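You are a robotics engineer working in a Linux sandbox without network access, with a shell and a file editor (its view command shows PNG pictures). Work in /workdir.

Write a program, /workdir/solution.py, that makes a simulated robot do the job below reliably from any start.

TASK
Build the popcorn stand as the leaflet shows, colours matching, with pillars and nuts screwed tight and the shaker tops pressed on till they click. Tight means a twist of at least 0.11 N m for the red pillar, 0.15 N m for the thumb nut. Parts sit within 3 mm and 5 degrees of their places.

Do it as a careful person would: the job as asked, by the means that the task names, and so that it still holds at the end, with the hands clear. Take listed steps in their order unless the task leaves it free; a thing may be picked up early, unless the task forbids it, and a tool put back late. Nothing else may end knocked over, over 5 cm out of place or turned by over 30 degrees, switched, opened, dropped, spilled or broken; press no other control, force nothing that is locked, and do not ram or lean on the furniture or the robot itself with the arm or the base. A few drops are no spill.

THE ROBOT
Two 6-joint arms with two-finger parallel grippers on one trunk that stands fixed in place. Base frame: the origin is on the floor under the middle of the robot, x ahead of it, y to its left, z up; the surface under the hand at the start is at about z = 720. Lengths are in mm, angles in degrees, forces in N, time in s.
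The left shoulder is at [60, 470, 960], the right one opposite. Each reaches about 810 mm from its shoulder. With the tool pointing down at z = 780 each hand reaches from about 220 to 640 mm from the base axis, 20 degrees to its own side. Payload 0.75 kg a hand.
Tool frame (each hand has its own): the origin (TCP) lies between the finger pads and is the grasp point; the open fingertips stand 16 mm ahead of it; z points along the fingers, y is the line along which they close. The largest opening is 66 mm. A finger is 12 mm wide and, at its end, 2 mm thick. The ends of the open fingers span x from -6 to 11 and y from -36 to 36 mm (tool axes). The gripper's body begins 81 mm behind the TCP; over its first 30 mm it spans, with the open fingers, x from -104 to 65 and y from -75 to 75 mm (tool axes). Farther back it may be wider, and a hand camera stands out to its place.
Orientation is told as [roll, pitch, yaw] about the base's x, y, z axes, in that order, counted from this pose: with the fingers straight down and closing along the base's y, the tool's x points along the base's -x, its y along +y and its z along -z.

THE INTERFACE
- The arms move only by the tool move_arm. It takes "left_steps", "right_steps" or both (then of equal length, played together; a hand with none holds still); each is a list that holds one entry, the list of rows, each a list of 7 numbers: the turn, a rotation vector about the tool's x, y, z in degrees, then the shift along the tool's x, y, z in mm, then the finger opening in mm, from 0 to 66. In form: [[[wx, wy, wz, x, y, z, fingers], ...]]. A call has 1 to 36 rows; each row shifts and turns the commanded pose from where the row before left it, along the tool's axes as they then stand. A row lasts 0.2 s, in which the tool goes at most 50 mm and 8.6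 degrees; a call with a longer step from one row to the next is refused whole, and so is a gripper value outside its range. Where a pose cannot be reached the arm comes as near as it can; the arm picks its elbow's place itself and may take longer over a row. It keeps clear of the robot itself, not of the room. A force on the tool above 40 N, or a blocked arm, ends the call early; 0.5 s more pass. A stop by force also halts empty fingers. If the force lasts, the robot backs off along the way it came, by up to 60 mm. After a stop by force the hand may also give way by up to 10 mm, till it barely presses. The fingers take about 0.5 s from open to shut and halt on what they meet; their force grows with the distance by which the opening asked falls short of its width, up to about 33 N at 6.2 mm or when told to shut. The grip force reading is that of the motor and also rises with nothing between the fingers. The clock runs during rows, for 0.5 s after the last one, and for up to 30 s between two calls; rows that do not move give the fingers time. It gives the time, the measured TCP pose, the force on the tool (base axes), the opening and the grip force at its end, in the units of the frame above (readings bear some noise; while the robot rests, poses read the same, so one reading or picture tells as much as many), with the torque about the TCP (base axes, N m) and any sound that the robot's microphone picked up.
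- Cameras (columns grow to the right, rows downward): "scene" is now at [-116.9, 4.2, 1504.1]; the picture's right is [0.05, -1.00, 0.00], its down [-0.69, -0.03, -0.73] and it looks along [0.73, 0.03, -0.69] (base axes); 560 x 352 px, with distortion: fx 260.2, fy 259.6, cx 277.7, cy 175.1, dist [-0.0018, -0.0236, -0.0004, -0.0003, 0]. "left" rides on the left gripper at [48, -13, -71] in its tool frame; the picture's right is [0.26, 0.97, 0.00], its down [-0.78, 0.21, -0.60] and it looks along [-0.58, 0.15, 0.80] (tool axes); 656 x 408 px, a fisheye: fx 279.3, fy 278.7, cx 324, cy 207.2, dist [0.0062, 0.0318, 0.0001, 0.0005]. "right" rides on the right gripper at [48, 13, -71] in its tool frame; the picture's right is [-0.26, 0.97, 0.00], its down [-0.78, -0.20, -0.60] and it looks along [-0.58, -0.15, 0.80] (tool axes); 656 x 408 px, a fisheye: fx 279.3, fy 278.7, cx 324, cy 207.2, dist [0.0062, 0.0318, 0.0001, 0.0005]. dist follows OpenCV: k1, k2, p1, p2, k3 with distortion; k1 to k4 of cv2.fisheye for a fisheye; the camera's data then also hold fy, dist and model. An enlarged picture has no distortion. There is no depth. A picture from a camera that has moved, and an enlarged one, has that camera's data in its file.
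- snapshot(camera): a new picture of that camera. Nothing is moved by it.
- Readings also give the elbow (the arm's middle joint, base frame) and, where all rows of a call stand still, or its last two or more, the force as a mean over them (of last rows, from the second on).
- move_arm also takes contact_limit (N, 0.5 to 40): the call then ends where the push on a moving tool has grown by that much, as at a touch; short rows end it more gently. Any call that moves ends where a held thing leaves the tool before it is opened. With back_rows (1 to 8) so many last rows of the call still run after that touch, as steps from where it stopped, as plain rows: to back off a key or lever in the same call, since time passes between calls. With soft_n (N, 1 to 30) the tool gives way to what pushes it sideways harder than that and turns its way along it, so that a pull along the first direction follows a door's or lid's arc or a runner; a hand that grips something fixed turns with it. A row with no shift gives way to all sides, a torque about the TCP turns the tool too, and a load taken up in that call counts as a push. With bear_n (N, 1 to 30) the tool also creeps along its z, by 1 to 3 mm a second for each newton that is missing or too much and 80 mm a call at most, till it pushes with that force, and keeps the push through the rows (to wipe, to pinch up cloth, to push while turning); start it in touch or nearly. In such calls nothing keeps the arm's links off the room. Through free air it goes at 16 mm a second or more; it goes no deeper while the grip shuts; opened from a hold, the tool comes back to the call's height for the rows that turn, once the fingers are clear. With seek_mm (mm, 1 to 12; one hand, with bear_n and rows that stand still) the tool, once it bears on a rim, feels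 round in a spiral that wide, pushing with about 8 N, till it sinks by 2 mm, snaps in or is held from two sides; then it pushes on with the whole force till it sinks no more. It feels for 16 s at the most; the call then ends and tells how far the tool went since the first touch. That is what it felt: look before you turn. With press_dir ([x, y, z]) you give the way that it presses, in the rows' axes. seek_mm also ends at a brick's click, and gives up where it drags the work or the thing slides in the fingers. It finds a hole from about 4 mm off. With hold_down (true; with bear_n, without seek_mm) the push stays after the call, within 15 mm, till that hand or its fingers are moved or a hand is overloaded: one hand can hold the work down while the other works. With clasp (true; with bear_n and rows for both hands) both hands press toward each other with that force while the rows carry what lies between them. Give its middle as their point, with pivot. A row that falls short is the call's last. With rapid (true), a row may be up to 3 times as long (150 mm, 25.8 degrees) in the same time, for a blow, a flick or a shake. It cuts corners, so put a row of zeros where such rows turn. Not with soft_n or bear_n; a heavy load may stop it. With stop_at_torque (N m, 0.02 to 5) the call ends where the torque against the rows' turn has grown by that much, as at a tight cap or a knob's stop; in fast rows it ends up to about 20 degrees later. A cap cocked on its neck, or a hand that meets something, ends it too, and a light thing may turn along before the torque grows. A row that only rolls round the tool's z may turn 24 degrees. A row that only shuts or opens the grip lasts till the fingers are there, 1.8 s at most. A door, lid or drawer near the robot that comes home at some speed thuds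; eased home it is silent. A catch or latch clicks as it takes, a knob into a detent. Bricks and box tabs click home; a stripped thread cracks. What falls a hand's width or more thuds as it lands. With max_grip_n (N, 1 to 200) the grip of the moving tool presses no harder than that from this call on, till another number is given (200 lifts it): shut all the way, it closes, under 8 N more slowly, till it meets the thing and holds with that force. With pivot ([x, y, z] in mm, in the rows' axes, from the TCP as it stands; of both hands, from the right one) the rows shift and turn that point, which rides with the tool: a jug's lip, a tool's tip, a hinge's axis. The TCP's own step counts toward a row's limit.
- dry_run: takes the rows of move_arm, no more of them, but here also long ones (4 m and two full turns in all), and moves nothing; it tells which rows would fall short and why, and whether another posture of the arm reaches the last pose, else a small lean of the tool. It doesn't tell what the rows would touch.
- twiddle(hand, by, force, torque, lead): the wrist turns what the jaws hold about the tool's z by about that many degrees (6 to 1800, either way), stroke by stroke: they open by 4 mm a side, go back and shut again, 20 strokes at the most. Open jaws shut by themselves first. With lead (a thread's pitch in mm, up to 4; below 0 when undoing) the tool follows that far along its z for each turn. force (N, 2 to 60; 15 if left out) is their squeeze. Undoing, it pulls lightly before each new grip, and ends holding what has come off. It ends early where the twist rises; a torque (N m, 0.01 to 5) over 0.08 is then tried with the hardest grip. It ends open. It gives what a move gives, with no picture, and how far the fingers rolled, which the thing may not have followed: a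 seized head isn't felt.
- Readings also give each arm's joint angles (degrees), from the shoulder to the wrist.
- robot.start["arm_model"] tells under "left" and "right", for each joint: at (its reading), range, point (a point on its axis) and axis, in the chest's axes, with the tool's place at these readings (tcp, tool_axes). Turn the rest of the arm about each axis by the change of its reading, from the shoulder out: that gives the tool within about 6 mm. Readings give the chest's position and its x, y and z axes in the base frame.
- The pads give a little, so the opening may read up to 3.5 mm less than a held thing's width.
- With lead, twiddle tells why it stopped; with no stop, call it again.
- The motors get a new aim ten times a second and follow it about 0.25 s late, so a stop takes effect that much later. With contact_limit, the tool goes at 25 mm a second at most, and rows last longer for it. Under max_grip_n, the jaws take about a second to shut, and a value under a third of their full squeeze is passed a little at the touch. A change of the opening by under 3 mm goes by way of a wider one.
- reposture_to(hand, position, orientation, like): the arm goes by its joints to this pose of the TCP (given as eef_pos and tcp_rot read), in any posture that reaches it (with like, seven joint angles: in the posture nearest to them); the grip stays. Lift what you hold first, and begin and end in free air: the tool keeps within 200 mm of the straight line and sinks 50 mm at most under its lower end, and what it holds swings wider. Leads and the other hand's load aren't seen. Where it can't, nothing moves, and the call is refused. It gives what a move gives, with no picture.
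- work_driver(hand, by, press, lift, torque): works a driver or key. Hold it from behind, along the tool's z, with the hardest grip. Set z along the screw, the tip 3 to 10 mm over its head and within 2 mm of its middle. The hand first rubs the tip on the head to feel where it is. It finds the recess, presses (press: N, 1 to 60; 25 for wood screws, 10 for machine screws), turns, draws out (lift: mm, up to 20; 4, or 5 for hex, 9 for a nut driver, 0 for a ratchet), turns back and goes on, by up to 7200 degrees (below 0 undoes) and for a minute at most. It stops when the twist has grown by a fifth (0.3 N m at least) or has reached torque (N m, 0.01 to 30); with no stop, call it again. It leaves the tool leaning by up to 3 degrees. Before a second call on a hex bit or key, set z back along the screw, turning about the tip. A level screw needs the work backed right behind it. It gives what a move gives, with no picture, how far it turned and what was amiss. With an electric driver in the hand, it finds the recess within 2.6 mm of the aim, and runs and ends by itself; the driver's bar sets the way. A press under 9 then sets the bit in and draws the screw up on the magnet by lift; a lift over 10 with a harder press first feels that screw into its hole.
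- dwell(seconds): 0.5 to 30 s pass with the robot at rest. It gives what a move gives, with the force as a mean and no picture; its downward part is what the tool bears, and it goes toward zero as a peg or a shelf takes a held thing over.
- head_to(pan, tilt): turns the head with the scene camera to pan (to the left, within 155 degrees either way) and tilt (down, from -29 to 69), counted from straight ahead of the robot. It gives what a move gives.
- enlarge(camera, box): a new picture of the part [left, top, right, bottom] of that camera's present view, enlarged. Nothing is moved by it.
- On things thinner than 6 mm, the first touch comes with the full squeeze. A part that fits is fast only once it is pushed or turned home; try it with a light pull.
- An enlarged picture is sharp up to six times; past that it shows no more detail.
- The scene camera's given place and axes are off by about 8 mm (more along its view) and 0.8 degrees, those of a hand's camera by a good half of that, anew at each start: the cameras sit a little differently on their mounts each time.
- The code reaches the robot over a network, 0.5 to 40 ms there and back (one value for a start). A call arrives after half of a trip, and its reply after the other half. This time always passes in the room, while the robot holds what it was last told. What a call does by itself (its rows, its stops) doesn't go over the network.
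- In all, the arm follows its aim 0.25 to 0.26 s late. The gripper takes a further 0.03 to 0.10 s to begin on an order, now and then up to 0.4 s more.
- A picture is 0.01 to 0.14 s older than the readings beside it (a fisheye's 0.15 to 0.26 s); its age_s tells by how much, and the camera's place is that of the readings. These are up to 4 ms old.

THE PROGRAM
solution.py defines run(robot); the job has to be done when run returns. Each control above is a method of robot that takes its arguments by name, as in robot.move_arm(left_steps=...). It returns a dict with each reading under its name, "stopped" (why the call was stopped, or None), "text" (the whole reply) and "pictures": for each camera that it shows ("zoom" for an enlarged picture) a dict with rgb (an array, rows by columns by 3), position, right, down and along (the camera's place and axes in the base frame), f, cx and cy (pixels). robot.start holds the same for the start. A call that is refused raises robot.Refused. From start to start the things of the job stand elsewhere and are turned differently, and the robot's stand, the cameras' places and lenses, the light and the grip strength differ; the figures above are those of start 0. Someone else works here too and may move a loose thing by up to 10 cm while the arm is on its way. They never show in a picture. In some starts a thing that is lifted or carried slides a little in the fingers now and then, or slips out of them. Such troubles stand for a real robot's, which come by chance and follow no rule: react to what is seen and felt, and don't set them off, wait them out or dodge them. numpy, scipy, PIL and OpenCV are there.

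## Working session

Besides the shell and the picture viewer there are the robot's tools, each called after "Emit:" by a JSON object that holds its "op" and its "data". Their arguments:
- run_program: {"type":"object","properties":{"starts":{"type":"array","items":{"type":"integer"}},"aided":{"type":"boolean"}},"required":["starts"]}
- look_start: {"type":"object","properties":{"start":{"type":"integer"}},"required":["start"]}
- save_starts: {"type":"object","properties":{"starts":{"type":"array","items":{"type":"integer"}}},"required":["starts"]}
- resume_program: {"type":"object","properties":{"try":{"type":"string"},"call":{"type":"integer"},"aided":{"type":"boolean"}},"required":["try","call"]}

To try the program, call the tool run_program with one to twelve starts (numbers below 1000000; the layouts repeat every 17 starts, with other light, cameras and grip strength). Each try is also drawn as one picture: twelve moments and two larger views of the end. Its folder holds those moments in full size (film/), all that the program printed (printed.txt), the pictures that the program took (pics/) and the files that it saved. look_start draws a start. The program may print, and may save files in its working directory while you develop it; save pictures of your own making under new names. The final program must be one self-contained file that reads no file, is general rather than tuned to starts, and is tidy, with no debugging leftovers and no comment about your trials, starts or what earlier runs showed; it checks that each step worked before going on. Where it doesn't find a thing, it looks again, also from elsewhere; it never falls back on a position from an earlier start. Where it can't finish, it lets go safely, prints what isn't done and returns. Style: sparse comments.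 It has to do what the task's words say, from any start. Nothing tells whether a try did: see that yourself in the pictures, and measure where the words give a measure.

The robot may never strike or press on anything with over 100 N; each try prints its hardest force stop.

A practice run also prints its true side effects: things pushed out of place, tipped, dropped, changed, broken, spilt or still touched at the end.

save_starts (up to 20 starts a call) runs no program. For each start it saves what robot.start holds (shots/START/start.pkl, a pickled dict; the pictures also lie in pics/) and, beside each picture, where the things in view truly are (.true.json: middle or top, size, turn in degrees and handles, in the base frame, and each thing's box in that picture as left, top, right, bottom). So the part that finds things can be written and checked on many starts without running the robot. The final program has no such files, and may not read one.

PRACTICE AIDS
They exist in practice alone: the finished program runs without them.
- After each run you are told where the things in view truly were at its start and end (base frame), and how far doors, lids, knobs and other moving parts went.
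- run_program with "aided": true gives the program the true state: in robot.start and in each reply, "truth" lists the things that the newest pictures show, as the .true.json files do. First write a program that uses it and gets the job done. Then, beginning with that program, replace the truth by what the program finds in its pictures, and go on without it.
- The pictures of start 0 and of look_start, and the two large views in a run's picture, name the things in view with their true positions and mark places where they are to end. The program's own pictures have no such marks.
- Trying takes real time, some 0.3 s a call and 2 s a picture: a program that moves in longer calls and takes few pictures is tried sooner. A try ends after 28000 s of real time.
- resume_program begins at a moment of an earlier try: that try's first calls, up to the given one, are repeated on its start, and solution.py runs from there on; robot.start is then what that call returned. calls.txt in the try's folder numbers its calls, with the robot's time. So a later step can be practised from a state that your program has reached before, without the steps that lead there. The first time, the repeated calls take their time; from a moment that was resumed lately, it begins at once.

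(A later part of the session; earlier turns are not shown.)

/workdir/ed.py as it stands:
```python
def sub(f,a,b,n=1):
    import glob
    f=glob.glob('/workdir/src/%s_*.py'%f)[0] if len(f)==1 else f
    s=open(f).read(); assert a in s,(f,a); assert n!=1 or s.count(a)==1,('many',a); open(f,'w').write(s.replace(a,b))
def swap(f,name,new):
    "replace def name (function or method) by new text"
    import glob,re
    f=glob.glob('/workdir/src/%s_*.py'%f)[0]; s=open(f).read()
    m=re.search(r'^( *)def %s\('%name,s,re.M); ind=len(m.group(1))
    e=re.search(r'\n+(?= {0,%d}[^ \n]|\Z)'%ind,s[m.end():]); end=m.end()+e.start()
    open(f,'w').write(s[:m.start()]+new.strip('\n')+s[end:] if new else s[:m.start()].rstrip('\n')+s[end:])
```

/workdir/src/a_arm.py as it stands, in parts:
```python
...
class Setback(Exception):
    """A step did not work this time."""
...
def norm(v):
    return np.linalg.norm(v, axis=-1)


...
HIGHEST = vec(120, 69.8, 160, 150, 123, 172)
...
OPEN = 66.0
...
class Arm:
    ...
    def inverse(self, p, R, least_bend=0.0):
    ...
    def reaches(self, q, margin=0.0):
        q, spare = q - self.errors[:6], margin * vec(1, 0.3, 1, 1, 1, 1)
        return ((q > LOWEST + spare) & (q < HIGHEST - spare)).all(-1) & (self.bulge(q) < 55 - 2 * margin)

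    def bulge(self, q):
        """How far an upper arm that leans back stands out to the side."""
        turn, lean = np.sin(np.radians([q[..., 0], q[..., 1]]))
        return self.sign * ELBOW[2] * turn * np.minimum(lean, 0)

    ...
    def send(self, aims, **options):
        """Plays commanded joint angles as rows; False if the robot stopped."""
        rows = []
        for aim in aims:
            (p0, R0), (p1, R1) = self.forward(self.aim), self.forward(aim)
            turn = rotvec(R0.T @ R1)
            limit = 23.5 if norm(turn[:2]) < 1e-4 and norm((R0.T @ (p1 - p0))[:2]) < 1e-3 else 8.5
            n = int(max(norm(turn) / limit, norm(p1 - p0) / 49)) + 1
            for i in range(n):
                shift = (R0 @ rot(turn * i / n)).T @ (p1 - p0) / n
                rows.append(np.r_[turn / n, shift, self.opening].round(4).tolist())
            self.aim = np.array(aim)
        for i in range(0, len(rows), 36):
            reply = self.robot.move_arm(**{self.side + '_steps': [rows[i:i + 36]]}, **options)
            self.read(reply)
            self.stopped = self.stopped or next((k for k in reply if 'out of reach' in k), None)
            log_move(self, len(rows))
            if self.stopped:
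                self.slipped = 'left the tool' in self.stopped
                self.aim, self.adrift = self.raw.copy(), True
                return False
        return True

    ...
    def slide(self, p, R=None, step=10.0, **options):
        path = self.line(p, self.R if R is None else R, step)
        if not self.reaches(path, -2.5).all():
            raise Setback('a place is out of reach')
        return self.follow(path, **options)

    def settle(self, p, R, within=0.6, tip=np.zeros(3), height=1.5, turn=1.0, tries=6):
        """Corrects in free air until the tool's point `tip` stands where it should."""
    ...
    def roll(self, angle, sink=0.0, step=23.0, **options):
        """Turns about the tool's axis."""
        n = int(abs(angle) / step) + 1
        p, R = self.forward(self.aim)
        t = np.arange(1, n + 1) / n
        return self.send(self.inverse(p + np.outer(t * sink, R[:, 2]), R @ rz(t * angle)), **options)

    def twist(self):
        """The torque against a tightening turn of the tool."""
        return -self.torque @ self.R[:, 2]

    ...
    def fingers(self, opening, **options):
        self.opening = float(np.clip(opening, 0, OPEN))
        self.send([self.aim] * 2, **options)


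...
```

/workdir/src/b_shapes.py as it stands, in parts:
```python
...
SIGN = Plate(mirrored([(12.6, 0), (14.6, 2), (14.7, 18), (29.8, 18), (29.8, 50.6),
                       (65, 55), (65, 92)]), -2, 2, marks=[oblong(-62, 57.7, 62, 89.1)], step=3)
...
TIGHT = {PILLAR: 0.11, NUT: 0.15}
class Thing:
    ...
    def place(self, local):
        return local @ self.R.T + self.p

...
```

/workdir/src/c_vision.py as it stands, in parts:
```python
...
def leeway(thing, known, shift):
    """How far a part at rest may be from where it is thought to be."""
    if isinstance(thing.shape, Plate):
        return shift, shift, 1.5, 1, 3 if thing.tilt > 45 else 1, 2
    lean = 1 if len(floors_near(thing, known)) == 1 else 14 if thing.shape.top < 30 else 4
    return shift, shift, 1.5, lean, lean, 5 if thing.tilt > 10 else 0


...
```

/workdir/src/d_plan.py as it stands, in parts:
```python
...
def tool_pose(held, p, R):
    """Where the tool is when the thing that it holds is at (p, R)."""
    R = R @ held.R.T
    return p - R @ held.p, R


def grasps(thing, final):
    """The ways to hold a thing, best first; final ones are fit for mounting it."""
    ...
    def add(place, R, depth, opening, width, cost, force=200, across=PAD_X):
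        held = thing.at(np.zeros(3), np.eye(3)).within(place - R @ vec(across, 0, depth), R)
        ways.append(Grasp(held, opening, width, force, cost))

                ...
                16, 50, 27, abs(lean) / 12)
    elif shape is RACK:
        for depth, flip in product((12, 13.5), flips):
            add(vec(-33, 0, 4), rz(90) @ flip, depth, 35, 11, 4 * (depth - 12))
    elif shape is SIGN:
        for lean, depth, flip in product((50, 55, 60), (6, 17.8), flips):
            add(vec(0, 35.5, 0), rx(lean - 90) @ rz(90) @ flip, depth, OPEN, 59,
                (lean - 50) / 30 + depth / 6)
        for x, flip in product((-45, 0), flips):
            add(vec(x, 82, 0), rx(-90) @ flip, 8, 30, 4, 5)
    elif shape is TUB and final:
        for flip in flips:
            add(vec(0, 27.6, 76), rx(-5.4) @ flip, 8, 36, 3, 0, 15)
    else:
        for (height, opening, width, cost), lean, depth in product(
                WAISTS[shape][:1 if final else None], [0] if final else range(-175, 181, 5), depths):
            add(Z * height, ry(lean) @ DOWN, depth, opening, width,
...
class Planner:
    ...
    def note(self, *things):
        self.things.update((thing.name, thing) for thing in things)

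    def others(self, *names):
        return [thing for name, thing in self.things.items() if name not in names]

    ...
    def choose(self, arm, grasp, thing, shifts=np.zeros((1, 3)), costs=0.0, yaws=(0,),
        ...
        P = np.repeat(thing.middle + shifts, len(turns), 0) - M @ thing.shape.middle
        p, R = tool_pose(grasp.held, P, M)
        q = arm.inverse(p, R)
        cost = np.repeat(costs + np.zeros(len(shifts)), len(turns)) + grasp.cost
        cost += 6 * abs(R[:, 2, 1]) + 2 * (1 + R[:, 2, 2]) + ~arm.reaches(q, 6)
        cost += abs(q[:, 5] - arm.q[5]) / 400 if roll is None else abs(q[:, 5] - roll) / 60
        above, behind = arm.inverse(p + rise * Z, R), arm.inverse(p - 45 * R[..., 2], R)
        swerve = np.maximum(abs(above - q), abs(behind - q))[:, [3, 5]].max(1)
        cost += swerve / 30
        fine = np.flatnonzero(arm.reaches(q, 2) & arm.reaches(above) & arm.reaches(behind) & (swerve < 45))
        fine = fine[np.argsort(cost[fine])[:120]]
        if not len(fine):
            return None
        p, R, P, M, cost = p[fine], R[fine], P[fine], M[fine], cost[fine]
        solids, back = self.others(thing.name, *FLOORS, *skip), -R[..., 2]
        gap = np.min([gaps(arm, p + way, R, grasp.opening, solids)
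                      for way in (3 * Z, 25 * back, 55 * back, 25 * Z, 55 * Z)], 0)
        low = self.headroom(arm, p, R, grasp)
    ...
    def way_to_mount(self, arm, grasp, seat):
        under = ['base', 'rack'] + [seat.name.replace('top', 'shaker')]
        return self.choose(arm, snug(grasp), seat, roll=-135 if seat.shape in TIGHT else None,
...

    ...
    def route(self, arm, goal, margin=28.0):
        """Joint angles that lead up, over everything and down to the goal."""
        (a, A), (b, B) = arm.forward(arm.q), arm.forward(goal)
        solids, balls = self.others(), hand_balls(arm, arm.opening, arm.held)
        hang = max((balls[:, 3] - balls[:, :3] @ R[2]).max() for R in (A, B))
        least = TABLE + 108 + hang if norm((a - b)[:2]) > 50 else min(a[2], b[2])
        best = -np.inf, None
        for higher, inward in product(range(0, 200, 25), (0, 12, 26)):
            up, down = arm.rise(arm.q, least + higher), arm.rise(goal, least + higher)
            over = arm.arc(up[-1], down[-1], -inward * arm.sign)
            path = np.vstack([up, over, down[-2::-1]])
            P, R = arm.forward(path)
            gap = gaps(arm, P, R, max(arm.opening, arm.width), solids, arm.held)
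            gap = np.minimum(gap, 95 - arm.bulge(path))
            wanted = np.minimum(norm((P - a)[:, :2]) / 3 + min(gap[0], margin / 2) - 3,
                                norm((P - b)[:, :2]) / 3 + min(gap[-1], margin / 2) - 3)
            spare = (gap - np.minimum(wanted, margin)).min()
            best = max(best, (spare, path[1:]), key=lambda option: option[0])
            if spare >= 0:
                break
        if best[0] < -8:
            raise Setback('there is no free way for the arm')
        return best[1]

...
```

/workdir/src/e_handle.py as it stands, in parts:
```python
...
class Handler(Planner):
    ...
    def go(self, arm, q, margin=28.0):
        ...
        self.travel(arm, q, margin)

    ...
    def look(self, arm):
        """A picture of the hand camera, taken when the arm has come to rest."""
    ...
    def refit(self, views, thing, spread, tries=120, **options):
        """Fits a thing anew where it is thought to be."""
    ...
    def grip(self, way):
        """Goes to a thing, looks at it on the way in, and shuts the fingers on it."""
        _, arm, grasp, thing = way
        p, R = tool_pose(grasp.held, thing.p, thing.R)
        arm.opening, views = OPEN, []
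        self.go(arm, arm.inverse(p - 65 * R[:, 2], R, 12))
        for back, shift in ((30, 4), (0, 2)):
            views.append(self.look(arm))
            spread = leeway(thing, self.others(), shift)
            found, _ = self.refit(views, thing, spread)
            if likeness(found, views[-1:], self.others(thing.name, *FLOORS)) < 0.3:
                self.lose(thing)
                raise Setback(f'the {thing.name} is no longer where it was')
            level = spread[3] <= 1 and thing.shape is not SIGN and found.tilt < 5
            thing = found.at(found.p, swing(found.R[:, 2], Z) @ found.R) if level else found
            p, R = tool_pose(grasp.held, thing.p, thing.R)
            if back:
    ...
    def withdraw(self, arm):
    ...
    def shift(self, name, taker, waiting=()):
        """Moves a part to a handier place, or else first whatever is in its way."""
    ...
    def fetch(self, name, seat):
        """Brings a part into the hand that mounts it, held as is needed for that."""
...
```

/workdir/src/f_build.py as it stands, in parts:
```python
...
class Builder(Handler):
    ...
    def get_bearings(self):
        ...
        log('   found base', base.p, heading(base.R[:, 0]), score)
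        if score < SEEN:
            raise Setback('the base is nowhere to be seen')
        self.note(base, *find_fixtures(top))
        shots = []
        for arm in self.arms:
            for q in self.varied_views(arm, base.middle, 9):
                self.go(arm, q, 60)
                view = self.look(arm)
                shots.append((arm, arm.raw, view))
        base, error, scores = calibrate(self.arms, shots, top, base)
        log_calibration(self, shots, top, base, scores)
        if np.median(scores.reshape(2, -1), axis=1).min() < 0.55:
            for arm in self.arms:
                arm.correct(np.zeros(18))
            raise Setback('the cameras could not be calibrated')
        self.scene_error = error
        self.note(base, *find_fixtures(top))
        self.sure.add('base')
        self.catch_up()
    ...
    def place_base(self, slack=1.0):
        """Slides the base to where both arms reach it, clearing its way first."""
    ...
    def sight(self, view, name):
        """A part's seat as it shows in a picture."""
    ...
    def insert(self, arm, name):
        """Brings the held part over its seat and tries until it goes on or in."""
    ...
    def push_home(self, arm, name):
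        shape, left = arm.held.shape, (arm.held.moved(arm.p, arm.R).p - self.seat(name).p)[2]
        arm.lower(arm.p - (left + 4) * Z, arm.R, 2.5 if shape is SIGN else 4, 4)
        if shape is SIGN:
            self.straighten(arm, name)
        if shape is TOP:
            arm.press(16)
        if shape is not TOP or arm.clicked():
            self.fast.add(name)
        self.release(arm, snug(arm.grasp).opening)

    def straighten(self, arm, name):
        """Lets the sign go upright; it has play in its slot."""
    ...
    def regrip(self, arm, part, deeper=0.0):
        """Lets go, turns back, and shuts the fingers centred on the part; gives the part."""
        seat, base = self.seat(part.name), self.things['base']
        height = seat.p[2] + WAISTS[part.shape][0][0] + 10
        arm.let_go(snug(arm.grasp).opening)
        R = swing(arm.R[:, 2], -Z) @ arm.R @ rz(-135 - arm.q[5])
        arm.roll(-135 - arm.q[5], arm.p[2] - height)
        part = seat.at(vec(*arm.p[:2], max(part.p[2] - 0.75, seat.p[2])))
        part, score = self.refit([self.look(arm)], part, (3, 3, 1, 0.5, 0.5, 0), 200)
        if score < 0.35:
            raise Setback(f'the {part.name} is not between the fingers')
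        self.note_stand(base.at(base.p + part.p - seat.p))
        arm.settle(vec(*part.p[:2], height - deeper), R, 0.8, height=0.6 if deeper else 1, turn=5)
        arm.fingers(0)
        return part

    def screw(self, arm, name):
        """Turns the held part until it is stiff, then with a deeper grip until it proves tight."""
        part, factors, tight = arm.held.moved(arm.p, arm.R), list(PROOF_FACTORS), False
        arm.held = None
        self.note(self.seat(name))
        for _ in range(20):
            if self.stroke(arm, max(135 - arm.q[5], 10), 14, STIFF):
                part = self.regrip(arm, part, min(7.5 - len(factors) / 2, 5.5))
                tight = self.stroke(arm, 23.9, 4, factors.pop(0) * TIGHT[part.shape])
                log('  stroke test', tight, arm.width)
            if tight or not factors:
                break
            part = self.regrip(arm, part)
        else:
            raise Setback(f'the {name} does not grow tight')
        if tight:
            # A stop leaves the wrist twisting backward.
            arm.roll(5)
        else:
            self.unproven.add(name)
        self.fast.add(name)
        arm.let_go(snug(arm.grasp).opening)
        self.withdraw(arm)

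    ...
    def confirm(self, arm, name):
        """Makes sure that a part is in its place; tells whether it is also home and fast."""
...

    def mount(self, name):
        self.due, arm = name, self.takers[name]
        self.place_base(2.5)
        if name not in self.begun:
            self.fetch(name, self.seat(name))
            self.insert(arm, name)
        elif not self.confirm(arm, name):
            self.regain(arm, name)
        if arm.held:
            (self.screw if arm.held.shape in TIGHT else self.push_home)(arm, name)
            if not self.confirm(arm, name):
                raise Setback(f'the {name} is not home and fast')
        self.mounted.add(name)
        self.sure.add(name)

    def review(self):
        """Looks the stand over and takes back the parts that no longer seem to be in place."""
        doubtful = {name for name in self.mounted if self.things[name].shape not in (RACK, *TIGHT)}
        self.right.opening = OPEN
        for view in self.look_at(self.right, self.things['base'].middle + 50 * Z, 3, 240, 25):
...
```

```bash
cd /workdir; cp -r src src_bak_039; cat ed.py
python - <<'E'
from ed import *
sub('a',"limit = 23.5 if norm(turn[:2]) < 1e-4 and norm((R0.T @ (p1 - p0))[:2]) < 1e-3 else 8.5",
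 "rolling = norm(turn[:2]) < 1e-4 and (abs((p1 - p0) @ R0) < [1e-3, 1e-3, 0.25]).all()\n            limit = 23.5 if rolling else 8.5")
sub('e',"spread = leeway(thing, self.others(), shift)","spread = leeway(thing, [] if thing.name in self.begun else self.others(), shift)")
sub('d',"95 - arm.bulge(path)","67 + margin - arm.bulge(path)")
sub('d',"cost += swerve / 30\n        fine = np.flatnonzero(arm.reaches(q, 2) & arm.reaches(above) & arm.reaches(behind) & (swerve < 45))",
 "cost += swerve / 30 + np.maximum(q[:, 1] - HIGHEST[1] + 7, 0) / 3\n        fine = np.flatnonzero(arm.reaches(q, 0 if arm.held else 2) & arm.reaches(above)\n                              & arm.reaches(behind) & (swerve < 45))")
sub('f',"""        if shape is SIGN:
            self.straighten(arm, name)
""","")
swap('f','straighten','''    def straighten(self, arm):
        """Nudges the sign, which has play in its slot, upright between nearly shut fingers."""
        seat = self.seat('sign')
        way = self.way_back(arm, seat, [grasp for grasp in grasps(seat, True) if grasp.width < 5])
        p, R = tool_pose(way.grasp.held, seat.p, seat.R)
        self.note(seat)
        arm.opening = OPEN
        self.go(arm, arm.inverse(p + 45 * Z, R))
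        arm.slide(p + 3 * Z, R)
        seat = self.sight(self.look(arm), 'sign')
        arm.fingers(20)
        arm.settle(*tool_pose(way.grasp.held, seat.p, seat.R), 0.5, 12 * Z)
        for opening in (14, 10, 6, 6, 12, OPEN):
            arm.fingers(opening)
        self.withdraw(arm)
''')
swap('f','regain','''    def way_back(self, arm, seat, choices):
        """A way to hold a part that is in its place."""
        way = next(filter(None, (self.way_to_mount(arm, grasp, seat) for grasp in choices)), None)
        if not way:
            raise Setback(f'the place of the {seat.name} cannot be reached')
        return way
''')
swap('f','mount','''    def mount(self, name):
        self.due, arm = name, self.takers[name]
        self.place_base(2.5)
        seat = self.seat(name)
        if name not in self.begun or not self.confirm(arm, name):
            if name not in self.begun:
                self.fetch(name, seat)
                self.insert(arm, name)
            elif seat.shape is not SIGN or name not in self.fast:
                self.grip(self.way_back(arm, self.seat(name), grasps(seat, True)))
            if arm.held:
                (self.screw if seat.shape in TIGHT else self.push_home)(arm, name)
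            if seat.shape is SIGN:
                self.straighten(arm)
            if not self.confirm(arm, name):
                raise Setback(f'the {name} is not home and fast')
        self.mounted.add(name)
        self.sure.add(name)
''')
sub('f',"""        part, score = self.refit([self.look(arm)], part, (3, 3, 1, 0.5, 0.5, 0), 200)
""","""        view = self.look(arm)
        part, score = max((self.refit([view], part, (shift, shift, 1, 0.5, 0.5, 0), 200) for shift in (1, 3)),
                          key=lambda found: found[1])
""")
sub('f',"""        if tight:
            # A stop leaves the wrist twisting backward.
            arm.roll(5)
        else:
            self.unproven.add(name)
""","""        # A stop leaves the wrist twisting backward.
        for turn in (5, 3, 3):
            if arm.twist() < TIGHT[part.shape] + 0.13:
                arm.roll(turn)
        if not tight:
            self.unproven.add(name)
""")
E
grep -n "rolling" -A3 src/a_arm.py; grep -n "def regrip" -A18 src/f_build.py; cat build.py | head -40
```

```text
def sub(f,a,b,n=1):
    import glob
    f=glob.glob('/workdir/src/%s_*.py'%f)[0] if len(f)==1 else f
    s=open(f).read(); assert a in s,(f,a); assert n!=1 or s.count(a)==1,('many',a); open(f,'w').write(s.replace(a,b))
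def swap(f,name,new):
    "replace def name (function or method) by new text"
    import glob,re
    f=glob.glob('/workdir/src/%s_*.py'%f)[0]; s=open(f).read()
    m=re.search(r'^( *)def %s\('%name,s,re.M); ind=len(m.group(1))
    e=re.search(r'\n+(?= {0,%d}[^ \n]|\Z)'%ind,s[m.end():]); end=m.end()+e.start()
    open(f,'w').write(s[:m.start()]+new.strip('\n')+s[end:] if new else s[:m.start()].rstrip('\n')+s[end:])
211:            rolling = norm(turn[:2]) < 1e-4 and (abs((p1 - p0) @ R0) < [1e-3, 1e-3, 0.25]).all()
212:            limit = 23.5 if rolling else 8.5
213-            n = int(max(norm(turn) / limit, norm(p1 - p0) / 49)) + 1
214-            for i in range(n):
215-                shift = (R0 @ rot(turn * i / n)).T @ (p1 - p0) / n
176:    def regrip(self, arm, part, deeper=0.0):
177-        """Lets go, turns back, and shuts the fingers centred on the part; gives the part."""
178-        seat, base = self.seat(part.name), self.things['base']
179-        height = seat.p[2] + WAISTS[part.shape][0][0] + 10
180-        arm.let_go(snug(arm.grasp).opening)
181-        R = swing(arm.R[:, 2], -Z) @ arm.R @ rz(-135 - arm.q[5])
182-        arm.roll(-135 - arm.q[5], arm.p[2] - height)
183-        part = seat.at(vec(*arm.p[:2], max(part.p[2] - 0.75, seat.p[2])))
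184-        view = self.look(arm)
185-        part, score = max((self.refit([view], part, (shift, shift, 1, 0.5, 0.5, 0), 200) for shift in (1, 3)),
186-                          key=lambda found: found[1])
187-        if score < 0.35:
188-            raise Setback(f'the {part.name} is not between the fingers')
189-        self.note_stand(base.at(base.p + part.p - seat.p))
190-        arm.settle(vec(*part.p[:2], height - deeper), R, 0.8, height=0.6 if deeper else 1, turn=5)
191-        arm.fingers(0)
192-        return part
193-
194-    def screw(self, arm, name):
"""build.py final | dev [until=NAME] [most=N] [from=RUN:STEPNAME|RUN:call] [test=file]"""
import sys,glob,re,pickle,base64,ast
src=''.join(open(f).read() for f in sorted(glob.glob('/workdir/src/[a-z]_*.py')))
def records(run):
    with open(glob.glob('/workdir/runs/%s*'%run)[0]+'/rec.pkl','rb') as f:
        while True:
            try: yield pickle.load(f)
            except EOFError: return
if __name__=='__main__':
  if sys.argv[1]=='final':
    src=''.join(l for l in src.splitlines(True) if not re.match(r'\s*log(_\w+)?\(',l) and '#dbg' not in l)
    print('long lines',[i+1 for i,l in enumerate(src.splitlines()) if len(l)>104])
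  else:
    src+=open('/workdir/src/dbg.py').read()
    for k,v in (a.split('=') for a in sys.argv[2:]):
        if k=='from':
            run,at=v.split(':'); r=next(r for r in records(run) if r['kind']=='state' and at in(r['step'][-1],str(r['n'])))
            print('resume at call',r['n']); src+='G["state"]=%r\n'%base64.b64encode(pickle.dumps(r))
        elif k=='test': src+=open(v).read()+'\nG["test"]=test\n'
        else: src+='G[%r]=%r\n'%(k,int(v) if v.isdigit() else v)
  ast.parse(src); open('/workdir/solution.py','w').write(src); print(len(src.splitlines()),'lines')
```

```bash
cd /workdir; export OMP_NUM_THREADS=1 OPENBLAS_NUM_THREADS=1; python - <<'E'
from ed import *
sub('d',"product((-45, 0), flips)","product((0, -45), flips)")
E
cat mock.py mockall.sh
```

```text
"ideal robot + perfect vision: planner feasibility on the layouts"
from tfind import *
import lib
V='-v' in sys.argv
EV=[]
def log(*a):
    if V: print(*a)
    if a[0].strip() in('shift','drag'): EV.append(' '.join(map(str,a)).strip().replace('array','').replace('np.float64',''))
lib.log=log
for k in 'log_step log_view log_spot log_fit log_calibration'.split(): setattr(lib,k,lambda *a:None)
def sb(B,e):
    import traceback
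    fr=[f for f,_ in traceback.walk_tb(e.__traceback__)]; x=''
    if 'free way' in str(e):
        l=fr[-1].f_locals; i=(l['gap']-l['wanted']).argmin(); A=l['arm']; p,R=A.forward(l['path'][i:i+1])
        x=(i,len(l['up']),len(l['over']),len(l['path']),p[0].round(),l['gap'][i].round(),l['wanted'][i].round(),min(l['solids'],key=lambda t:gaps(A,p,R,max(A.opening,A.width),[t],A.held)).name)
    EV.append('SETBACK %s %s %s'%(e,'>'.join(f.f_code.co_name for f in fr[1:]),' '.join(map(str,x))))
lib.log_setback=sb
START=pickle.load(open('runs/025_start46/d.pkl','rb'))['start']
class Rob:
    start=START
    class Refused(Exception): pass
def send(A,aims,**o):
    for aim in aims:
        A.aim=np.array(aim); A.raw=A.aim.copy(); A.update(); B.rows+=1
        if not A.reaches(A.q,-1.01): EV.append('UNREACH %s %s %s'%(sys._getframe(3).f_code.co_name,A.held and A.held.name,A.q.round())); break
    B.rows+=2.5; A.stopped=None
    A.width=A.opening or B.w; return True
Arm.send=send; Arm.anchor=lambda A:None; Arm.sag=staticmethod(lambda q:np.zeros(6)); lib.FRICTION=np.full(6,1e-6)
def lower(A,p,R,step=0,push=0): A.slide(p+(2 if push!=10 and step!=4 else 4)*Z,R); return 0
Arm.lower=lower
class M(Builder):
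    rows=0
    def look(s,arm): return None
    def spot(s,views,name,*a):
        s.note(s.things.get(name) or s.parts[name]); return True
    def refit(s,views,thing,*a,**k): return thing,1
    def straighten(s,*a): pass
    def grip(s,way): s.w=way.grasp.width; Builder.grip(s,way)
    def screw(s,arm,name): s.push_home(arm,name)
    def get_bearings(s): pass
    def survey(s):
        for A in s.arms: s.park(A)
    def review(s): pass
Arm.clicked=lambda A:True; lib.may_be=lib.likeness=lambda *a:1; real_shown=shown
def layout(L):
    s=34+L; v=top_view(s); T=true_things(L); out=fixtures(v,s); out[0].name='base'
    for th in round_parts():
        c=sorted([x for x in T if TN[' '.join([th.colour,th.name.split()[-1]])] in x['name']],key=lambda x:-x['centre'][1])
        i=int(th.name.startswith('right'))
        if i>=len(c):
            sg=out[2].p; c.append(dict(centre=[sg[0]+62,sg[1]+10,730] if L!=8 else [700,-330,728],tilt=0)); print('   hidden',th.name)
        t=c[i]; R=np.eye(3)
        if t['tilt']>60:
            R=max((lying(th.shape,y) for y in range(0,360,6)),key=lambda R:fit(th.at(vec(*t['centre'])-R@th.shape.middle,R),[v],(2,2,1,1,1,2),tries=0)[1])
        elif t['tilt']>8:
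            R=max((rz(y)@ry(t['tilt']) for y in range(0,360,10)),key=lambda R:min(o.distance(th.at(vec(*t['centre'])-R@th.shape.middle,R).cloud).min() for o in out if o.name!='table'))
        out.append(th.at(vec(*t['centre'])-R@th.shape.middle,R))
    return out
for L in map(int,[a for a in sys.argv[1:] if a!='-v']):
    EV.clear(); lib.shown=real_shown; things=layout(L); lib.shown=lambda *a:0
    B=M(Rob()); B.note(*things); B.sure.add('base'); t=time.time()
    for A in B.arms: B.park(A)
    try: B.build()
    except Setback as e: EV.append('FAILED')
    print('L',L,'cpu',round(time.time()-t),'robot',round(B.rows*.2))
    for e in dict.fromkeys(EV): print('    ',e)
export OMP_NUM_THREADS=1 OPENBLAS_NUM_THREADS=1; python mock.py 0 1 2 3 4 5 6 7 >/tmp/a.txt 2>&1 & python mock.py 8 9 10 11 12 13 14 15 16 >/tmp/b.txt 2>&1; wait; cat /tmp/a.txt /tmp/b.txt | grep -e SETBACK -e FAILED -e UNREACH -e "^L" -e Error -e "line " | tr -d "()[]'" | tr -s ' ' | sed 's/\.,/,/g' | cut -c1-180
```

```bash
cd /workdir; export OMP_NUM_THREADS=1 OPENBLAS_NUM_THREADS=1; sed -i '/def straighten(s,\*a): pass/d; s/def review(s): pass/def review(s): s.straighten(s.left)/' mock.py; (python mock.py 11 > /tmp/a.txt 2>&1 &  python mock.py 5 > /tmp/b.txt 2>&1; wait; cat /tmp/a.txt /tmp/b.txt | cut -c1-200)
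```

```text
L 11 cpu 30 robot 596
     shift blue top ('right', (0.0), ([ 475., -395.,  737.]), 0)
     shift red shaker ('right', (0.2), ([ 280., -290.,  753.]), 0)
     drag right 22 of 27
     drag right 5 of 5
     shift right pillar ('left', (2.7), ([ 267., -145.,  771.]), 0)
     shift right nut ('left', (2.4), ([460., -80., 730.]), 0)
     shift yellow tub ('right', (7.5), ([ 460., -290.,  772.]), 0)
L 5 cpu 27 robot 617
     shift left pillar ('left', (0.0), ([445., 370., 751.]), 0)
     shift right pillar ('right', (0.6), ([ 430., -410.,  760.]), 0)
     drag right 42 of 42
     shift right nut ('left', (5.9), ([460., -80., 730.]), 0)
     shift blue tub ('right', (2.7), ([ 550., -335.,  772.]), 0)
     shift blue shaker ('right', (4.8), ([ 460., -410.,  762.]), 0)
     UNREACH travel None [ -8.  70.  23. -13. 110.  -8.]
     shift yellow shaker ('right', (1.5), ([ 460., -470.,  762.]), 0)
     shift yellow top ('right', (2.4), ([ 460., -470.,  737.]), 0)
```

```bash
cd /workdir; python build.py dev most=12
```

```text
2130 lines
```

Emit:
{"op": "run_program", "data": {"starts": [1005,1006,1008,1009,1013,1017,1018,1019,1016], "aided": true}}

```text
start 1005: the program ran to its end; ended at 1691 s after 1344 calls; force stops 0; side effects: none; picture: runs/040_start1005/film.png
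truly, at the start (base frame, mm): popcorn stand base middle [531.0, 7.0, 736.0], turned -91.0 degrees; tub rack middle [558.0, 295.0, 749.0], turned -90.0 degrees; popcorn sign middle [658.0, 295.0, 775.0], turned -90.0 degrees; blue striped popcorn tub middle [723.0, -287.0, 763.0], turned -23.0 degrees; salt shaker middle [669.0, -422.0, 762.0], turned -82.0 degrees; yellow striped popcorn tub middle [615.0, -294.0, 772.0], turned -12.0 degrees; cheese shaker middle [564.0, -494.0, 753.0], turned 172.0 degrees; red striped popcorn tub middle [304.0, -331.0, 763.0], turned -135.0 degrees; chilli shaker middle [314.0, -58.0, 753.0], turned 57.0 degrees; red pillar middle [387.0, 314.0, 751.0], turned 28.0 degrees; thumb nut middle [436.0, 291.0, 739.0], turned -100.0 degrees; red pillar middle [376.0, 182.0, 751.0], turned -166.0 degrees; thumb nut middle [479.0, 481.0, 730.0], turned -145.0 degrees; blue shaker top middle [399.0, 33.0, 728.0], turned 160.0 degrees; yellow shaker top middle [556.0, -191.0, 737.0], turned -133.0 degrees; red shaker top middle [313.0, -194.0, 728.0], turned -95.0 degrees
truly, at the end (base frame, mm): popcorn stand base middle [320.0, -29.0, 736.0], turned -96.0 degrees; tub rack middle [350.0, -32.0, 788.0], turned -96.0 degrees; popcorn sign middle [384.0, -36.0, 820.0], turned -95.0 degrees; blue striped popcorn tub middle [349.0, 32.0, 783.0], turned 156.0 degrees; salt shaker middle [274.0, 43.0, 765.0], turned 36.0 degrees; yellow striped popcorn tub middle [343.0, -32.0, 783.0], turned 31.0 degrees; cheese shaker middle [268.0, -24.0, 765.0], turned -113.0 degrees; red striped popcorn tub middle [337.0, -98.0, 783.0], turned -118.0 degrees; chilli shaker middle [261.0, -88.0, 765.0], turned 111.0 degrees; thumb nut middle [330.0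, -149.0, 802.0], turned -73.0 degrees; red pillar middle [330.0, -149.0, 771.0], turned -1.0 degrees; thumb nut middle [354.0, 87.0, 802.0], turned -100.0 degrees; blue shaker top middle [274.0, 43.0, 796.0], turned 176.0 degrees; yellow shaker top middle [268.0, -24.0, 796.0], turned -118.0 degrees; red shaker top middle [261.0, -88.0, 796.0], turned -119.0 degrees
t 1691.2 ['849 the sign is not home and fast', '1143 the red shaker is no longer where it was']

start 1006: the program ran to its end; ended at 3009 s after 1786 calls; force stops 0; side effects: none; picture: runs/040_start1006/film.png
truly, at the start (base frame, mm): popcorn stand base middle [509.0, -5.0, 736.0], turned -97.0 degrees; tub rack middle [558.0, 295.0, 749.0], turned -90.0 degrees; popcorn sign middle [658.0, 295.0, 775.0], turned -90.0 degrees; blue striped popcorn tub middle [463.0, -295.0, 772.0], turned -126.0 degrees; salt shaker middle [770.0, -264.0, 753.0], turned -21.0 degrees; yellow striped popcorn tub middle [597.0, -220.0, 772.0], turned 23.0 degrees; cheese shaker middle [613.0, -344.0, 762.0], turned 126.0 degrees; red striped popcorn tub middle [732.0, -504.0, 763.0], turned -148.0 degrees; chilli shaker middle [649.0, -84.0, 753.0], turned 103.0 degrees; red pillar middle [517.0, 463.0, 733.0], turned 178.0 degrees; thumb nut middle [368.0, 416.0, 730.0], turned -97.0 degrees; red pillar middle [371.0, 166.0, 751.0], turned 53.0 degrees; blue shaker top middle [420.0, -211.0, 737.0], turned -177.0 degrees; yellow shaker top middle [332.0, -95.0, 728.0], turned -14.0 degrees; red shaker top middle [420.0, -433.0, 734.0], turned -44.0 degrees; green parts board middle [550.0, -305.0, 724.0], turned -90.0 degrees
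truly, at the end (base frame, mm): popcorn stand base middle [315.0, -16.0, 736.0], turned -94.0 degrees; tub rack middle [345.0, -18.0, 788.0], turned -93.0 degrees; popcorn sign middle [379.0, -21.0, 820.0], turned -93.0 degrees; blue striped popcorn tub middle [341.0, 49.0, 783.0], turned -94.0 degrees; salt shaker middle [266.0, 53.0, 765.0], turned 128.0 degrees; yellow striped popcorn tub middle [337.0, -18.0, 783.0], turned 59.0 degrees; cheese shaker middle [262.0, -12.0, 765.0], turned 163.0 degrees; red striped popcorn tub middle [334.0, -82.0, 783.0], turned -144.0 degrees; chilli shaker middle [258.0, -78.0, 765.0], turned 90.0 degrees; thumb nut middle [344.0, 101.0, 802.0], turned -61.0 degrees; red pillar middle [329.0, -136.0, 771.0], turned -141.0 degrees; thumb nut middle [329.0, -136.0, 802.0], turned -136.0 degrees; blue shaker top middle [266.0, 53.0, 796.0], turned -133.0 degrees; yellow shaker top middle [262.0, -12.0, 796.0], turned -27.0 degrees; red shaker top middle [258.0, -78.0, 796.0], turned 69.0 degrees
t 3008.8 ['934 the right nut cannot be taken', '1201 the sign is not home and fast', '1405 the fingers did not get round the blue shaker', '1700 a place is out of reach', '1718 a place is out of reach']

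start 1008: the program ran to its end; ended at 2626 s after 1529 calls; force stops 0; side effects: none; picture: runs/040_start1008/film.png
truly, at the start (base frame, mm): popcorn stand base middle [331.0, -117.0, 736.0], turned -4.0 degrees; tub rack middle [558.0, 195.0, 749.0], turned -90.0 degrees; popcorn sign middle [658.0, 195.0, 775.0], turned -90.0 degrees; blue striped popcorn tub middle [757.0, -377.0, 763.0], turned -59.0 degrees; salt shaker middle [538.0, -602.0, 739.0], turned 6.0 degrees; yellow striped popcorn tub middle [521.0, -462.0, 772.0], turned -170.0 degrees; cheese shaker middle [736.0, -461.0, 753.0], turned -102.0 degrees; red striped popcorn tub middle [614.0, -138.0, 763.0], turned 31.0 degrees; chilli shaker middle [435.0, -299.0, 762.0], turned -20.0 degrees; red pillar middle [390.0, 124.0, 751.0], turned 155.0 degrees; thumb nut middle [608.0, 33.0, 730.0], turned 5.0 degrees; red pillar middle [436.0, 30.0, 751.0], turned 176.0 degrees; thumb nut middle [363.0, 273.0, 730.0], turned -119.0 degrees; blue shaker top middle [420.0, -569.0, 728.0], turned 36.0 degrees; yellow shaker top middle [731.0, -530.0, 728.0], turned 122.0 degrees; red shaker top middle [294.0, -439.0, 728.0], turned 137.0 degrees
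truly, at the end (base frame, mm): popcorn stand base middle [309.0, -26.0, 736.0], turned -91.0 degrees; tub rack middle [339.0, -27.0, 788.0], turned -91.0 degrees; popcorn sign middle [373.0, -27.0, 820.0], turned -91.0 degrees; blue striped popcorn tub middle [331.0, 38.0, 783.0], turned -25.0 degrees; salt shaker middle [258.0, 42.0, 765.0], turned -162.0 degrees; yellow striped popcorn tub middle [331.0, -27.0, 783.0], turned -113.0 degrees; cheese shaker middle [256.0, -24.0, 765.0], turned -116.0 degrees; red striped popcorn tub middle [330.0, -91.0, 783.0], turned 44.0 degrees; chilli shaker middle [255.0, -90.0, 765.0], turned 18.0 degrees; thumb nut middle [329.0, -145.0, 802.0], turned -174.0 degrees; red pillar middle [329.0, -145.0, 771.0], turned -17.0 degrees; thumb nut middle [333.0, 93.0, 802.0], turned -65.0 degrees; blue shaker top middle [258.0, 42.0, 796.0], turned 124.0 degrees; yellow shaker top middle [256.0, -24.0, 796.0], turned 140.0 degrees; red shaker top middle [255.0, -90.0, 796.0], turned -135.0 degrees
t 2625.8 ['886 the sign is not home and fast', '1139 stopped in row 9 (right hand): the held thing left the tool; the commanded pose is now the measured one']

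start 1009: the program did not end by itself; ended at 147 s after 92 calls; force stops 0; side effects: none; picture: runs/040_start1009/film.png
truly, at the start (base frame, mm): popcorn stand base middle [450.0, 17.0, 736.0], turned 180.0 degrees; tub rack middle [558.0, 295.0, 749.0], turned -90.0 degrees; popcorn sign middle [658.0, 295.0, 775.0], turned -90.0 degrees; blue striped popcorn tub middle [639.0, -195.0, 772.0], turned -93.0 degrees; salt shaker middle [366.0, -127.0, 753.0], turned -133.0 degrees; yellow striped popcorn tub middle [299.0, -349.0, 763.0], turned 86.0 degrees; cheese shaker middle [646.0, -355.0, 762.0], turned 138.0 degrees; red striped popcorn tub middle [480.0, -420.0, 772.0], turned 82.0 degrees; chilli shaker middle [786.0, -308.0, 753.0], turned -41.0 degrees; red pillar middle [478.0, 176.0, 760.0], turned 173.0 degrees; thumb nut middle [417.0, 460.0, 730.0], turned 39.0 degrees; red pillar middle [640.0, 133.0, 751.0], turned -56.0 degrees; blue shaker top middle [651.0, -500.0, 728.0], turned 71.0 degrees; yellow shaker top middle [650.0, -77.0, 728.0], turned -167.0 degrees; red shaker top middle [344.0, -244.0, 728.0], turned -142.0 degrees; green parts board middle [550.0, -305.0, 724.0], turned -90.0 degrees
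truly, at the end (base frame, mm): popcorn stand base middle [450.0, 17.0, 736.0], turned 180.0 degrees; tub rack middle [558.0, 295.0, 749.0], turned -90.0 degrees; popcorn sign middle [658.0, 295.0, 775.0], turned -90.0 degrees; blue striped popcorn tub middle [639.0, -195.0, 772.0], turned -93.0 degrees; salt shaker middle [366.0, -127.0, 753.0], turned -133.0 degrees; yellow striped popcorn tub middle [299.0, -349.0, 763.0], turned 86.0 degrees; cheese shaker middle [646.0, -355.0, 762.0], turned 138.0 degrees; red striped popcorn tub middle [480.0, -420.0, 772.0], turned 82.0 degrees; chilli shaker middle [786.0, -308.0, 753.0], turned -41.0 degrees; red pillar middle [478.0, 176.0, 760.0], turned 173.0 degrees; thumb nut middle [417.0, 460.0, 730.0], turned 39.0 degrees; red pillar middle [640.0, 133.0, 751.0], turned -56.0 degrees; thumb nut middle [709.0, 340.0, 730.0], turned 138.0 degrees; blue shaker top middle [651.0, -500.0, 728.0], turned 71.0 degrees; yellow shaker top middle [650.0, -77.0, 728.0], turned -167.0 degrees; red shaker top middle [344.0, -244.0, 728.0], turned -142.0 degrees

start 1013: the program ran to its end; ended at 6224 s after 1714 calls; force stops 0; side effects: none; picture: runs/040_start1013/film.png
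truly, at the start (base frame, mm): popcorn stand base middle [557.0, -3.0, 736.0], turned -90.0 degrees; tub rack middle [558.0, 295.0, 749.0], turned -90.0 degrees; popcorn sign middle [658.0, 295.0, 775.0], turned -90.0 degrees; blue striped popcorn tub middle [475.0, -190.0, 772.0], turned -74.0 degrees; salt shaker middle [738.0, -484.0, 753.0], turned -66.0 degrees; yellow striped popcorn tub middle [426.0, -296.0, 772.0], turned -161.0 degrees; cheese shaker middle [607.0, -374.0, 762.0], turned -94.0 degrees; red striped popcorn tub middle [763.0, -291.0, 763.0], turned 78.0 degrees; chilli shaker middle [631.0, -176.0, 762.0], turned 11.0 degrees; red pillar middle [364.0, 216.0, 751.0], turned 116.0 degrees; thumb nut middle [356.0, 95.0, 730.0], turned 16.0 degrees; red pillar middle [465.0, 270.0, 760.0], turned -97.0 degrees; thumb nut middle [463.0, 348.0, 739.0], turned 89.0 degrees; blue shaker top middle [561.0, -447.0, 733.0], turned 44.0 degrees; yellow shaker top middle [338.0, -368.0, 728.0], turned 17.0 degrees; red shaker top middle [354.0, -173.0, 728.0], turned 75.0 degrees
truly, at the end (base frame, mm): popcorn stand base middle [326.0, -35.0, 736.0], turned -89.0 degrees; tub rack middle [355.0, -35.0, 788.0], turned -89.0 degrees; popcorn sign middle [658.0, 295.0, 775.0], turned -90.0 degrees; blue striped popcorn tub middle [475.0, -190.0, 772.0], turned -74.0 degrees; salt shaker middle [738.0, -484.0, 753.0], turned -66.0 degrees; yellow striped popcorn tub middle [466.0, -381.0, 772.0], turned -168.0 degrees; cheese shaker middle [607.0, -374.0, 762.0], turned -94.0 degrees; red striped popcorn tub middle [763.0, -291.0, 763.0], turned 78.0 degrees; chilli shaker middle [631.0, -176.0, 762.0], turned 11.0 degrees; red pillar middle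 [350.0, -153.0, 771.0], turned -154.0 degrees; thumb nut middle [350.0, -153.0, 802.0], turned -130.0 degrees; red pillar middle [346.0, 85.0, 771.0], turned -66.0 degrees; thumb nut middle [346.0, 85.0, 802.0], turned 116.0 degrees; blue shaker top middle [562.0, -447.0, 733.0], turned 44.0 degrees; yellow shaker top middle [338.0, -368.0, 728.0], turned 17.0 degrees; red shaker top middle [541.0, -292.0, 737.0], turned 34.0 degrees
Stopped because the base is nowhere to be seen. Not mounted: right nut, sign, blue tub, yellow tub, red tub, blue shaker, yellow shaker, red shaker, blue top, yellow top, red top.
t 6224.1 ['93 the red top is no longer where it was', '942 stopped in row 9 (right hand): the held thing left the tool; the commanded pose is now the measured one', '1064 the base is nowhere to be seen', '1134 the base is no longer where it was', '1225 the base is nowhere to be seen', '1312 the base is nowhere to be seen', '1391 the base is nowhere to be seen', '1476 the base is nowhere to be seen', '1555 the base is nowhere to be seen', '1634 the base is nowhere to be seen', '1713 the base is nowhere to be seen']

start 1017: the program ran to its end; ended at 2143 s after 1325 calls; force stops 0; side effects: none; picture: runs/040_start1017/film.png
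truly, at the start (base frame, mm): popcorn stand base middle [557.0, -3.0, 736.0], turned -85.0 degrees; tub rack middle [558.0, 295.0, 749.0], turned -90.0 degrees; popcorn sign middle [658.0, 295.0, 775.0], turned -90.0 degrees; blue striped popcorn tub middle [789.0, -388.0, 763.0], turned -41.0 degrees; salt shaker middle [641.0, -285.0, 762.0], turned 178.0 degrees; yellow striped popcorn tub middle [632.0, -203.0, 772.0], turned 29.0 degrees; cheese shaker middle [581.0, -482.0, 753.0], turned -157.0 degrees; red striped popcorn tub middle [320.0, -306.0, 763.0], turned -126.0 degrees; chilli shaker middle [456.0, -209.0, 762.0], turned 2.0 degrees; red pillar middle [450.0, 479.0, 751.0], turned -1.0 degrees; thumb nut middle [395.0, 184.0, 730.0], turned -54.0 degrees; red pillar middle [363.0, 300.0, 751.0], turned 64.0 degrees; thumb nut middle [378.0, -37.0, 730.0], turned 7.0 degrees; blue shaker top middle [552.0, -411.0, 737.0], turned -33.0 degrees; yellow shaker top middle [463.0, -490.0, 728.0], turned -113.0 degrees; red shaker top middle [475.0, -313.0, 737.0], turned 103.0 degrees
truly, at the end (base frame, mm): popcorn stand base middle [312.0, -22.0, 736.0], turned -93.0 degrees; tub rack middle [341.0, -25.0, 788.0], turned -93.0 degrees; popcorn sign middle [375.0, -27.0, 820.0], turned -93.0 degrees; blue striped popcorn tub middle [337.0, 43.0, 783.0], turned 154.0 degrees; salt shaker middle [262.0, 47.0, 765.0], turned 144.0 degrees; yellow striped popcorn tub middle [334.0, -23.0, 783.0], turned 64.0 degrees; cheese shaker middle [259.0, -18.0, 765.0], turned 69.0 degrees; red striped popcorn tub middle [330.0, -90.0, 783.0], turned -110.0 degrees; chilli shaker middle [255.0, -86.0, 765.0], turned 48.0 degrees; thumb nut middle [340.0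, 96.0, 802.0], turned 1.0 degrees; red pillar middle [327.0, -142.0, 771.0], turned -110.0 degrees; thumb nut middle [327.0, -142.0, 802.0], turned 97.0 degrees; blue shaker top middle [262.0, 47.0, 796.0], turned 4.0 degrees; yellow shaker top middle [259.0, -18.0, 796.0], turned -28.0 degrees; red shaker top middle [255.0, -86.0, 796.0], turned 150.0 degrees
t 2142.5 ['858 the sign is not home and fast']

start 1018: the program ran to its end; ended at 1670 s after 1433 calls; force stops 0; side effects: none; picture: runs/040_start1018/film.png
truly, at the start (base frame, mm): popcorn stand base middle [553.0, -88.0, 736.0], turned -92.0 degrees; tub rack middle [556.0, 200.0, 749.0], turned -90.0 degrees; popcorn sign middle [657.0, 200.0, 775.0], turned -90.0 degrees; blue striped popcorn tub middle [724.0, -584.0, 763.0], turned -104.0 degrees; salt shaker middle [734.0, -407.0, 753.0], turned -23.0 degrees; yellow striped popcorn tub middle [285.0, -332.0, 763.0], turned 44.0 degrees; cheese shaker middle [618.0, -412.0, 762.0], turned 52.0 degrees; red striped popcorn tub middle [365.0, -312.0, 745.0], turned -56.0 degrees; chilli shaker middle [614.0, -286.0, 762.0], turned -30.0 degrees; red pillar middle [393.0, 309.0, 751.0], turned 171.0 degrees; thumb nut middle [419.0, 45.0, 730.0], turned -70.0 degrees; red pillar middle [433.0, 162.0, 760.0], turned -98.0 degrees; thumb nut middle [375.0, 98.0, 730.0], turned 117.0 degrees; blue shaker top middle [393.0, -600.0, 728.0], turned 180.0 degrees; yellow shaker top middle [522.0, -432.0, 737.0], turned -78.0 degrees; red shaker top middle [307.0, -112.0, 728.0], turned 86.0 degrees
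truly, at the end (base frame, mm): popcorn stand base middle [300.0, -53.0, 736.0], turned -96.0 degrees; tub rack middle [329.0, -57.0, 788.0], turned -97.0 degrees; popcorn sign middle [319.0, 277.0, 722.0], turned -120.0 degrees; blue striped popcorn tub middle [724.0, -584.0, 763.0], turned -104.0 degrees; salt shaker middle [734.0, -407.0, 753.0], turned -23.0 degrees; yellow striped popcorn tub middle [285.0, -332.0, 763.0], turned 44.0 degrees; cheese shaker middle [619.0, -410.0, 762.0], turned 53.0 degrees; red striped popcorn tub middle [365.0, -312.0, 745.0], turned -56.0 degrees; chilli shaker middle [613.0, -284.0, 762.0], turned -29.0 degrees; red pillar middle [335.0, 63.0, 771.0], turned -109.0 degrees; thumb nut middle [308.0, -174.0, 802.0], turned 2.0 degrees; red pillar middle [308.0, -174.0, 771.0], turned 78.0 degrees; thumb nut middle [335.0, 63.0, 802.0], turned -93.0 degrees; blue shaker top middle [393.0, -600.0, 728.0], turned 180.0 degrees; yellow shaker top middle [524.0, -431.0, 737.0], turned -77.0 degrees; red shaker top middle [386.0, -426.0, 728.0], turned 32.0 degrees
t 1669.6 ['159 the right nut is no longer where it was', '645 the stand is no longer where it was', '1113 the right nut does not go into its place', '1327 the stand is no longer where it was', '1348 the sign cannot be reached', '1359 the sign cannot be reached', '1370 the sign cannot be reached', '1380 the sign cannot be reached', '1391 the sign cannot be reached', '1401 the sign cannot be reached', '1411 the sign cannot be reached', '1423 the sign cannot be reached', '1433 the sign cannot be reached']

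start 1019: the program ran to its end; ended at 2546 s after 1514 calls; force stops 0; side effects: none; picture: runs/040_start1019/film.png
truly, at the start (base frame, mm): popcorn stand base middle [475.0, -12.0, 736.0], turned -6.0 degrees; tub rack middle [558.0, 295.0, 749.0], turned -90.0 degrees; popcorn sign middle [658.0, 295.0, 775.0], turned -90.0 degrees; blue striped popcorn tub middle [768.0, -367.0, 763.0], turned 90.0 degrees; salt shaker middle [355.0, -338.0, 753.0], turned 32.0 degrees; yellow striped popcorn tub middle [512.0, -358.0, 772.0], turned 137.0 degrees; cheese shaker middle [447.0, -480.0, 753.0], turned -116.0 degrees; red striped popcorn tub middle [682.0, -347.0, 772.0], turned 175.0 degrees; chilli shaker middle [324.0, -195.0, 753.0], turned -87.0 degrees; red pillar middle [470.0, 412.0, 760.0], turned 131.0 degrees; thumb nut middle [430.0, 468.0, 730.0], turned -52.0 degrees; red pillar middle [356.0, 395.0, 732.0], turned -95.0 degrees; thumb nut middle [408.0, 162.0, 735.0], turned 114.0 degrees; blue shaker top middle [606.0, -354.0, 737.0], turned 131.0 degrees; yellow shaker top middle [622.0, -151.0, 728.0], turned 96.0 degrees; red shaker top middle [595.0, -428.0, 737.0], turned 80.0 degrees
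truly, at the end (base frame, mm): popcorn stand base middle [309.0, -22.0, 736.0], turned -89.0 degrees; tub rack middle [338.0, -21.0, 788.0], turned -89.0 degrees; popcorn sign middle [373.0, -21.0, 820.0], turned -89.0 degrees; blue striped popcorn tub middle [331.0, 46.0, 783.0], turned 48.0 degrees; salt shaker middle [255.0, 43.0, 765.0], turned 143.0 degrees; yellow striped popcorn tub middle [332.0, -21.0, 783.0], turned -173.0 degrees; cheese shaker middle [257.0, -23.0, 765.0], turned -22.0 degrees; red striped popcorn tub middle [332.0, -88.0, 783.0], turned -150.0 degrees; chilli shaker middle [257.0, -89.0, 765.0], turned -90.0 degrees; thumb nut middle [329.0, 97.0, 802.0], turned -23.0 degrees; red pillar middle [334.0, -141.0, 771.0], turned 49.0 degrees; thumb nut middle [334.0, -141.0, 802.0], turned 146.0 degrees; blue shaker top middle [255.0, 43.0, 796.0], turned -169.0 degrees; yellow shaker top middle [257.0, -23.0, 796.0], turned -173.0 degrees; red shaker top middle [257.0, -89.0, 796.0], turned 162.0 degrees
The left nut is turned home, but the fingers slipped before it proved tight.
t 2545.8 ['98 the red shaker is no longer where it was']

start 1016: the program ran to its end; ended at 2507 s after 1504 calls; force stops 0; side effects: none; picture: runs/040_start1016/film.png
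truly, at the start (base frame, mm): popcorn stand base middle [553.0, -9.0, 736.0], turned -82.0 degrees; tub rack middle [558.0, 295.0, 749.0], turned -90.0 degrees; popcorn sign middle [658.0, 295.0, 775.0], turned -90.0 degrees; blue striped popcorn tub middle [702.0, -508.0, 763.0], turned -126.0 degrees; salt shaker middle [381.0, -122.0, 753.0], turned -134.0 degrees; yellow striped popcorn tub middle [308.0, -301.0, 763.0], turned 26.0 degrees; cheese shaker middle [744.0, -361.0, 739.0], turned -90.0 degrees; red striped popcorn tub middle [449.0, -287.0, 772.0], turned 158.0 degrees; chilli shaker middle [760.0, -283.0, 753.0], turned -120.0 degrees; red pillar middle [446.0, 449.0, 751.0], turned 72.0 degrees; thumb nut middle [375.0, 111.0, 730.0], turned 37.0 degrees; red pillar middle [385.0, 58.0, 751.0], turned 136.0 degrees; thumb nut middle [401.0, -14.0, 730.0], turned 149.0 degrees; blue shaker top middle [545.0, -307.0, 737.0], turned 121.0 degrees; yellow shaker top middle [457.0, -495.0, 728.0], turned -179.0 degrees; red shaker top middle [565.0, -517.0, 728.0], turned -51.0 degrees
truly, at the end (base frame, mm): popcorn stand base middle [315.0, -25.0, 736.0], turned -86.0 degrees; tub rack middle [344.0, -23.0, 788.0], turned -86.0 degrees; popcorn sign middle [378.0, -22.0, 820.0], turned -86.0 degrees; blue striped popcorn tub middle [331.0, 42.0, 783.0], turned -64.0 degrees; salt shaker middle [258.0, 37.0, 765.0], turned -171.0 degrees; yellow striped popcorn tub middle [338.0, -23.0, 783.0], turned -132.0 degrees; cheese shaker middle [263.0, -28.0, 765.0], turned 122.0 degrees; red striped popcorn tub middle [341.0, -90.0, 783.0], turned -80.0 degrees; chilli shaker middle [267.0, -94.0, 765.0], turned -109.0 degrees; thumb nut middle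 [330.0, 95.0, 802.0], turned 170.0 degrees; red pillar middle [344.0, -143.0, 771.0], turned -33.0 degrees; thumb nut middle [344.0, -143.0, 802.0], turned -83.0 degrees; blue shaker top middle [258.0, 37.0, 796.0], turned 174.0 degrees; yellow shaker top middle [263.0, -28.0, 796.0], turned -106.0 degrees; red shaker top middle [267.0, -94.0, 796.0], turned 42.0 degrees
t 2506.7 ['126 the blue shaker is no longer where it was', '245 something near the blue shaker has been moved', '969 the sign is not home and fast']
```

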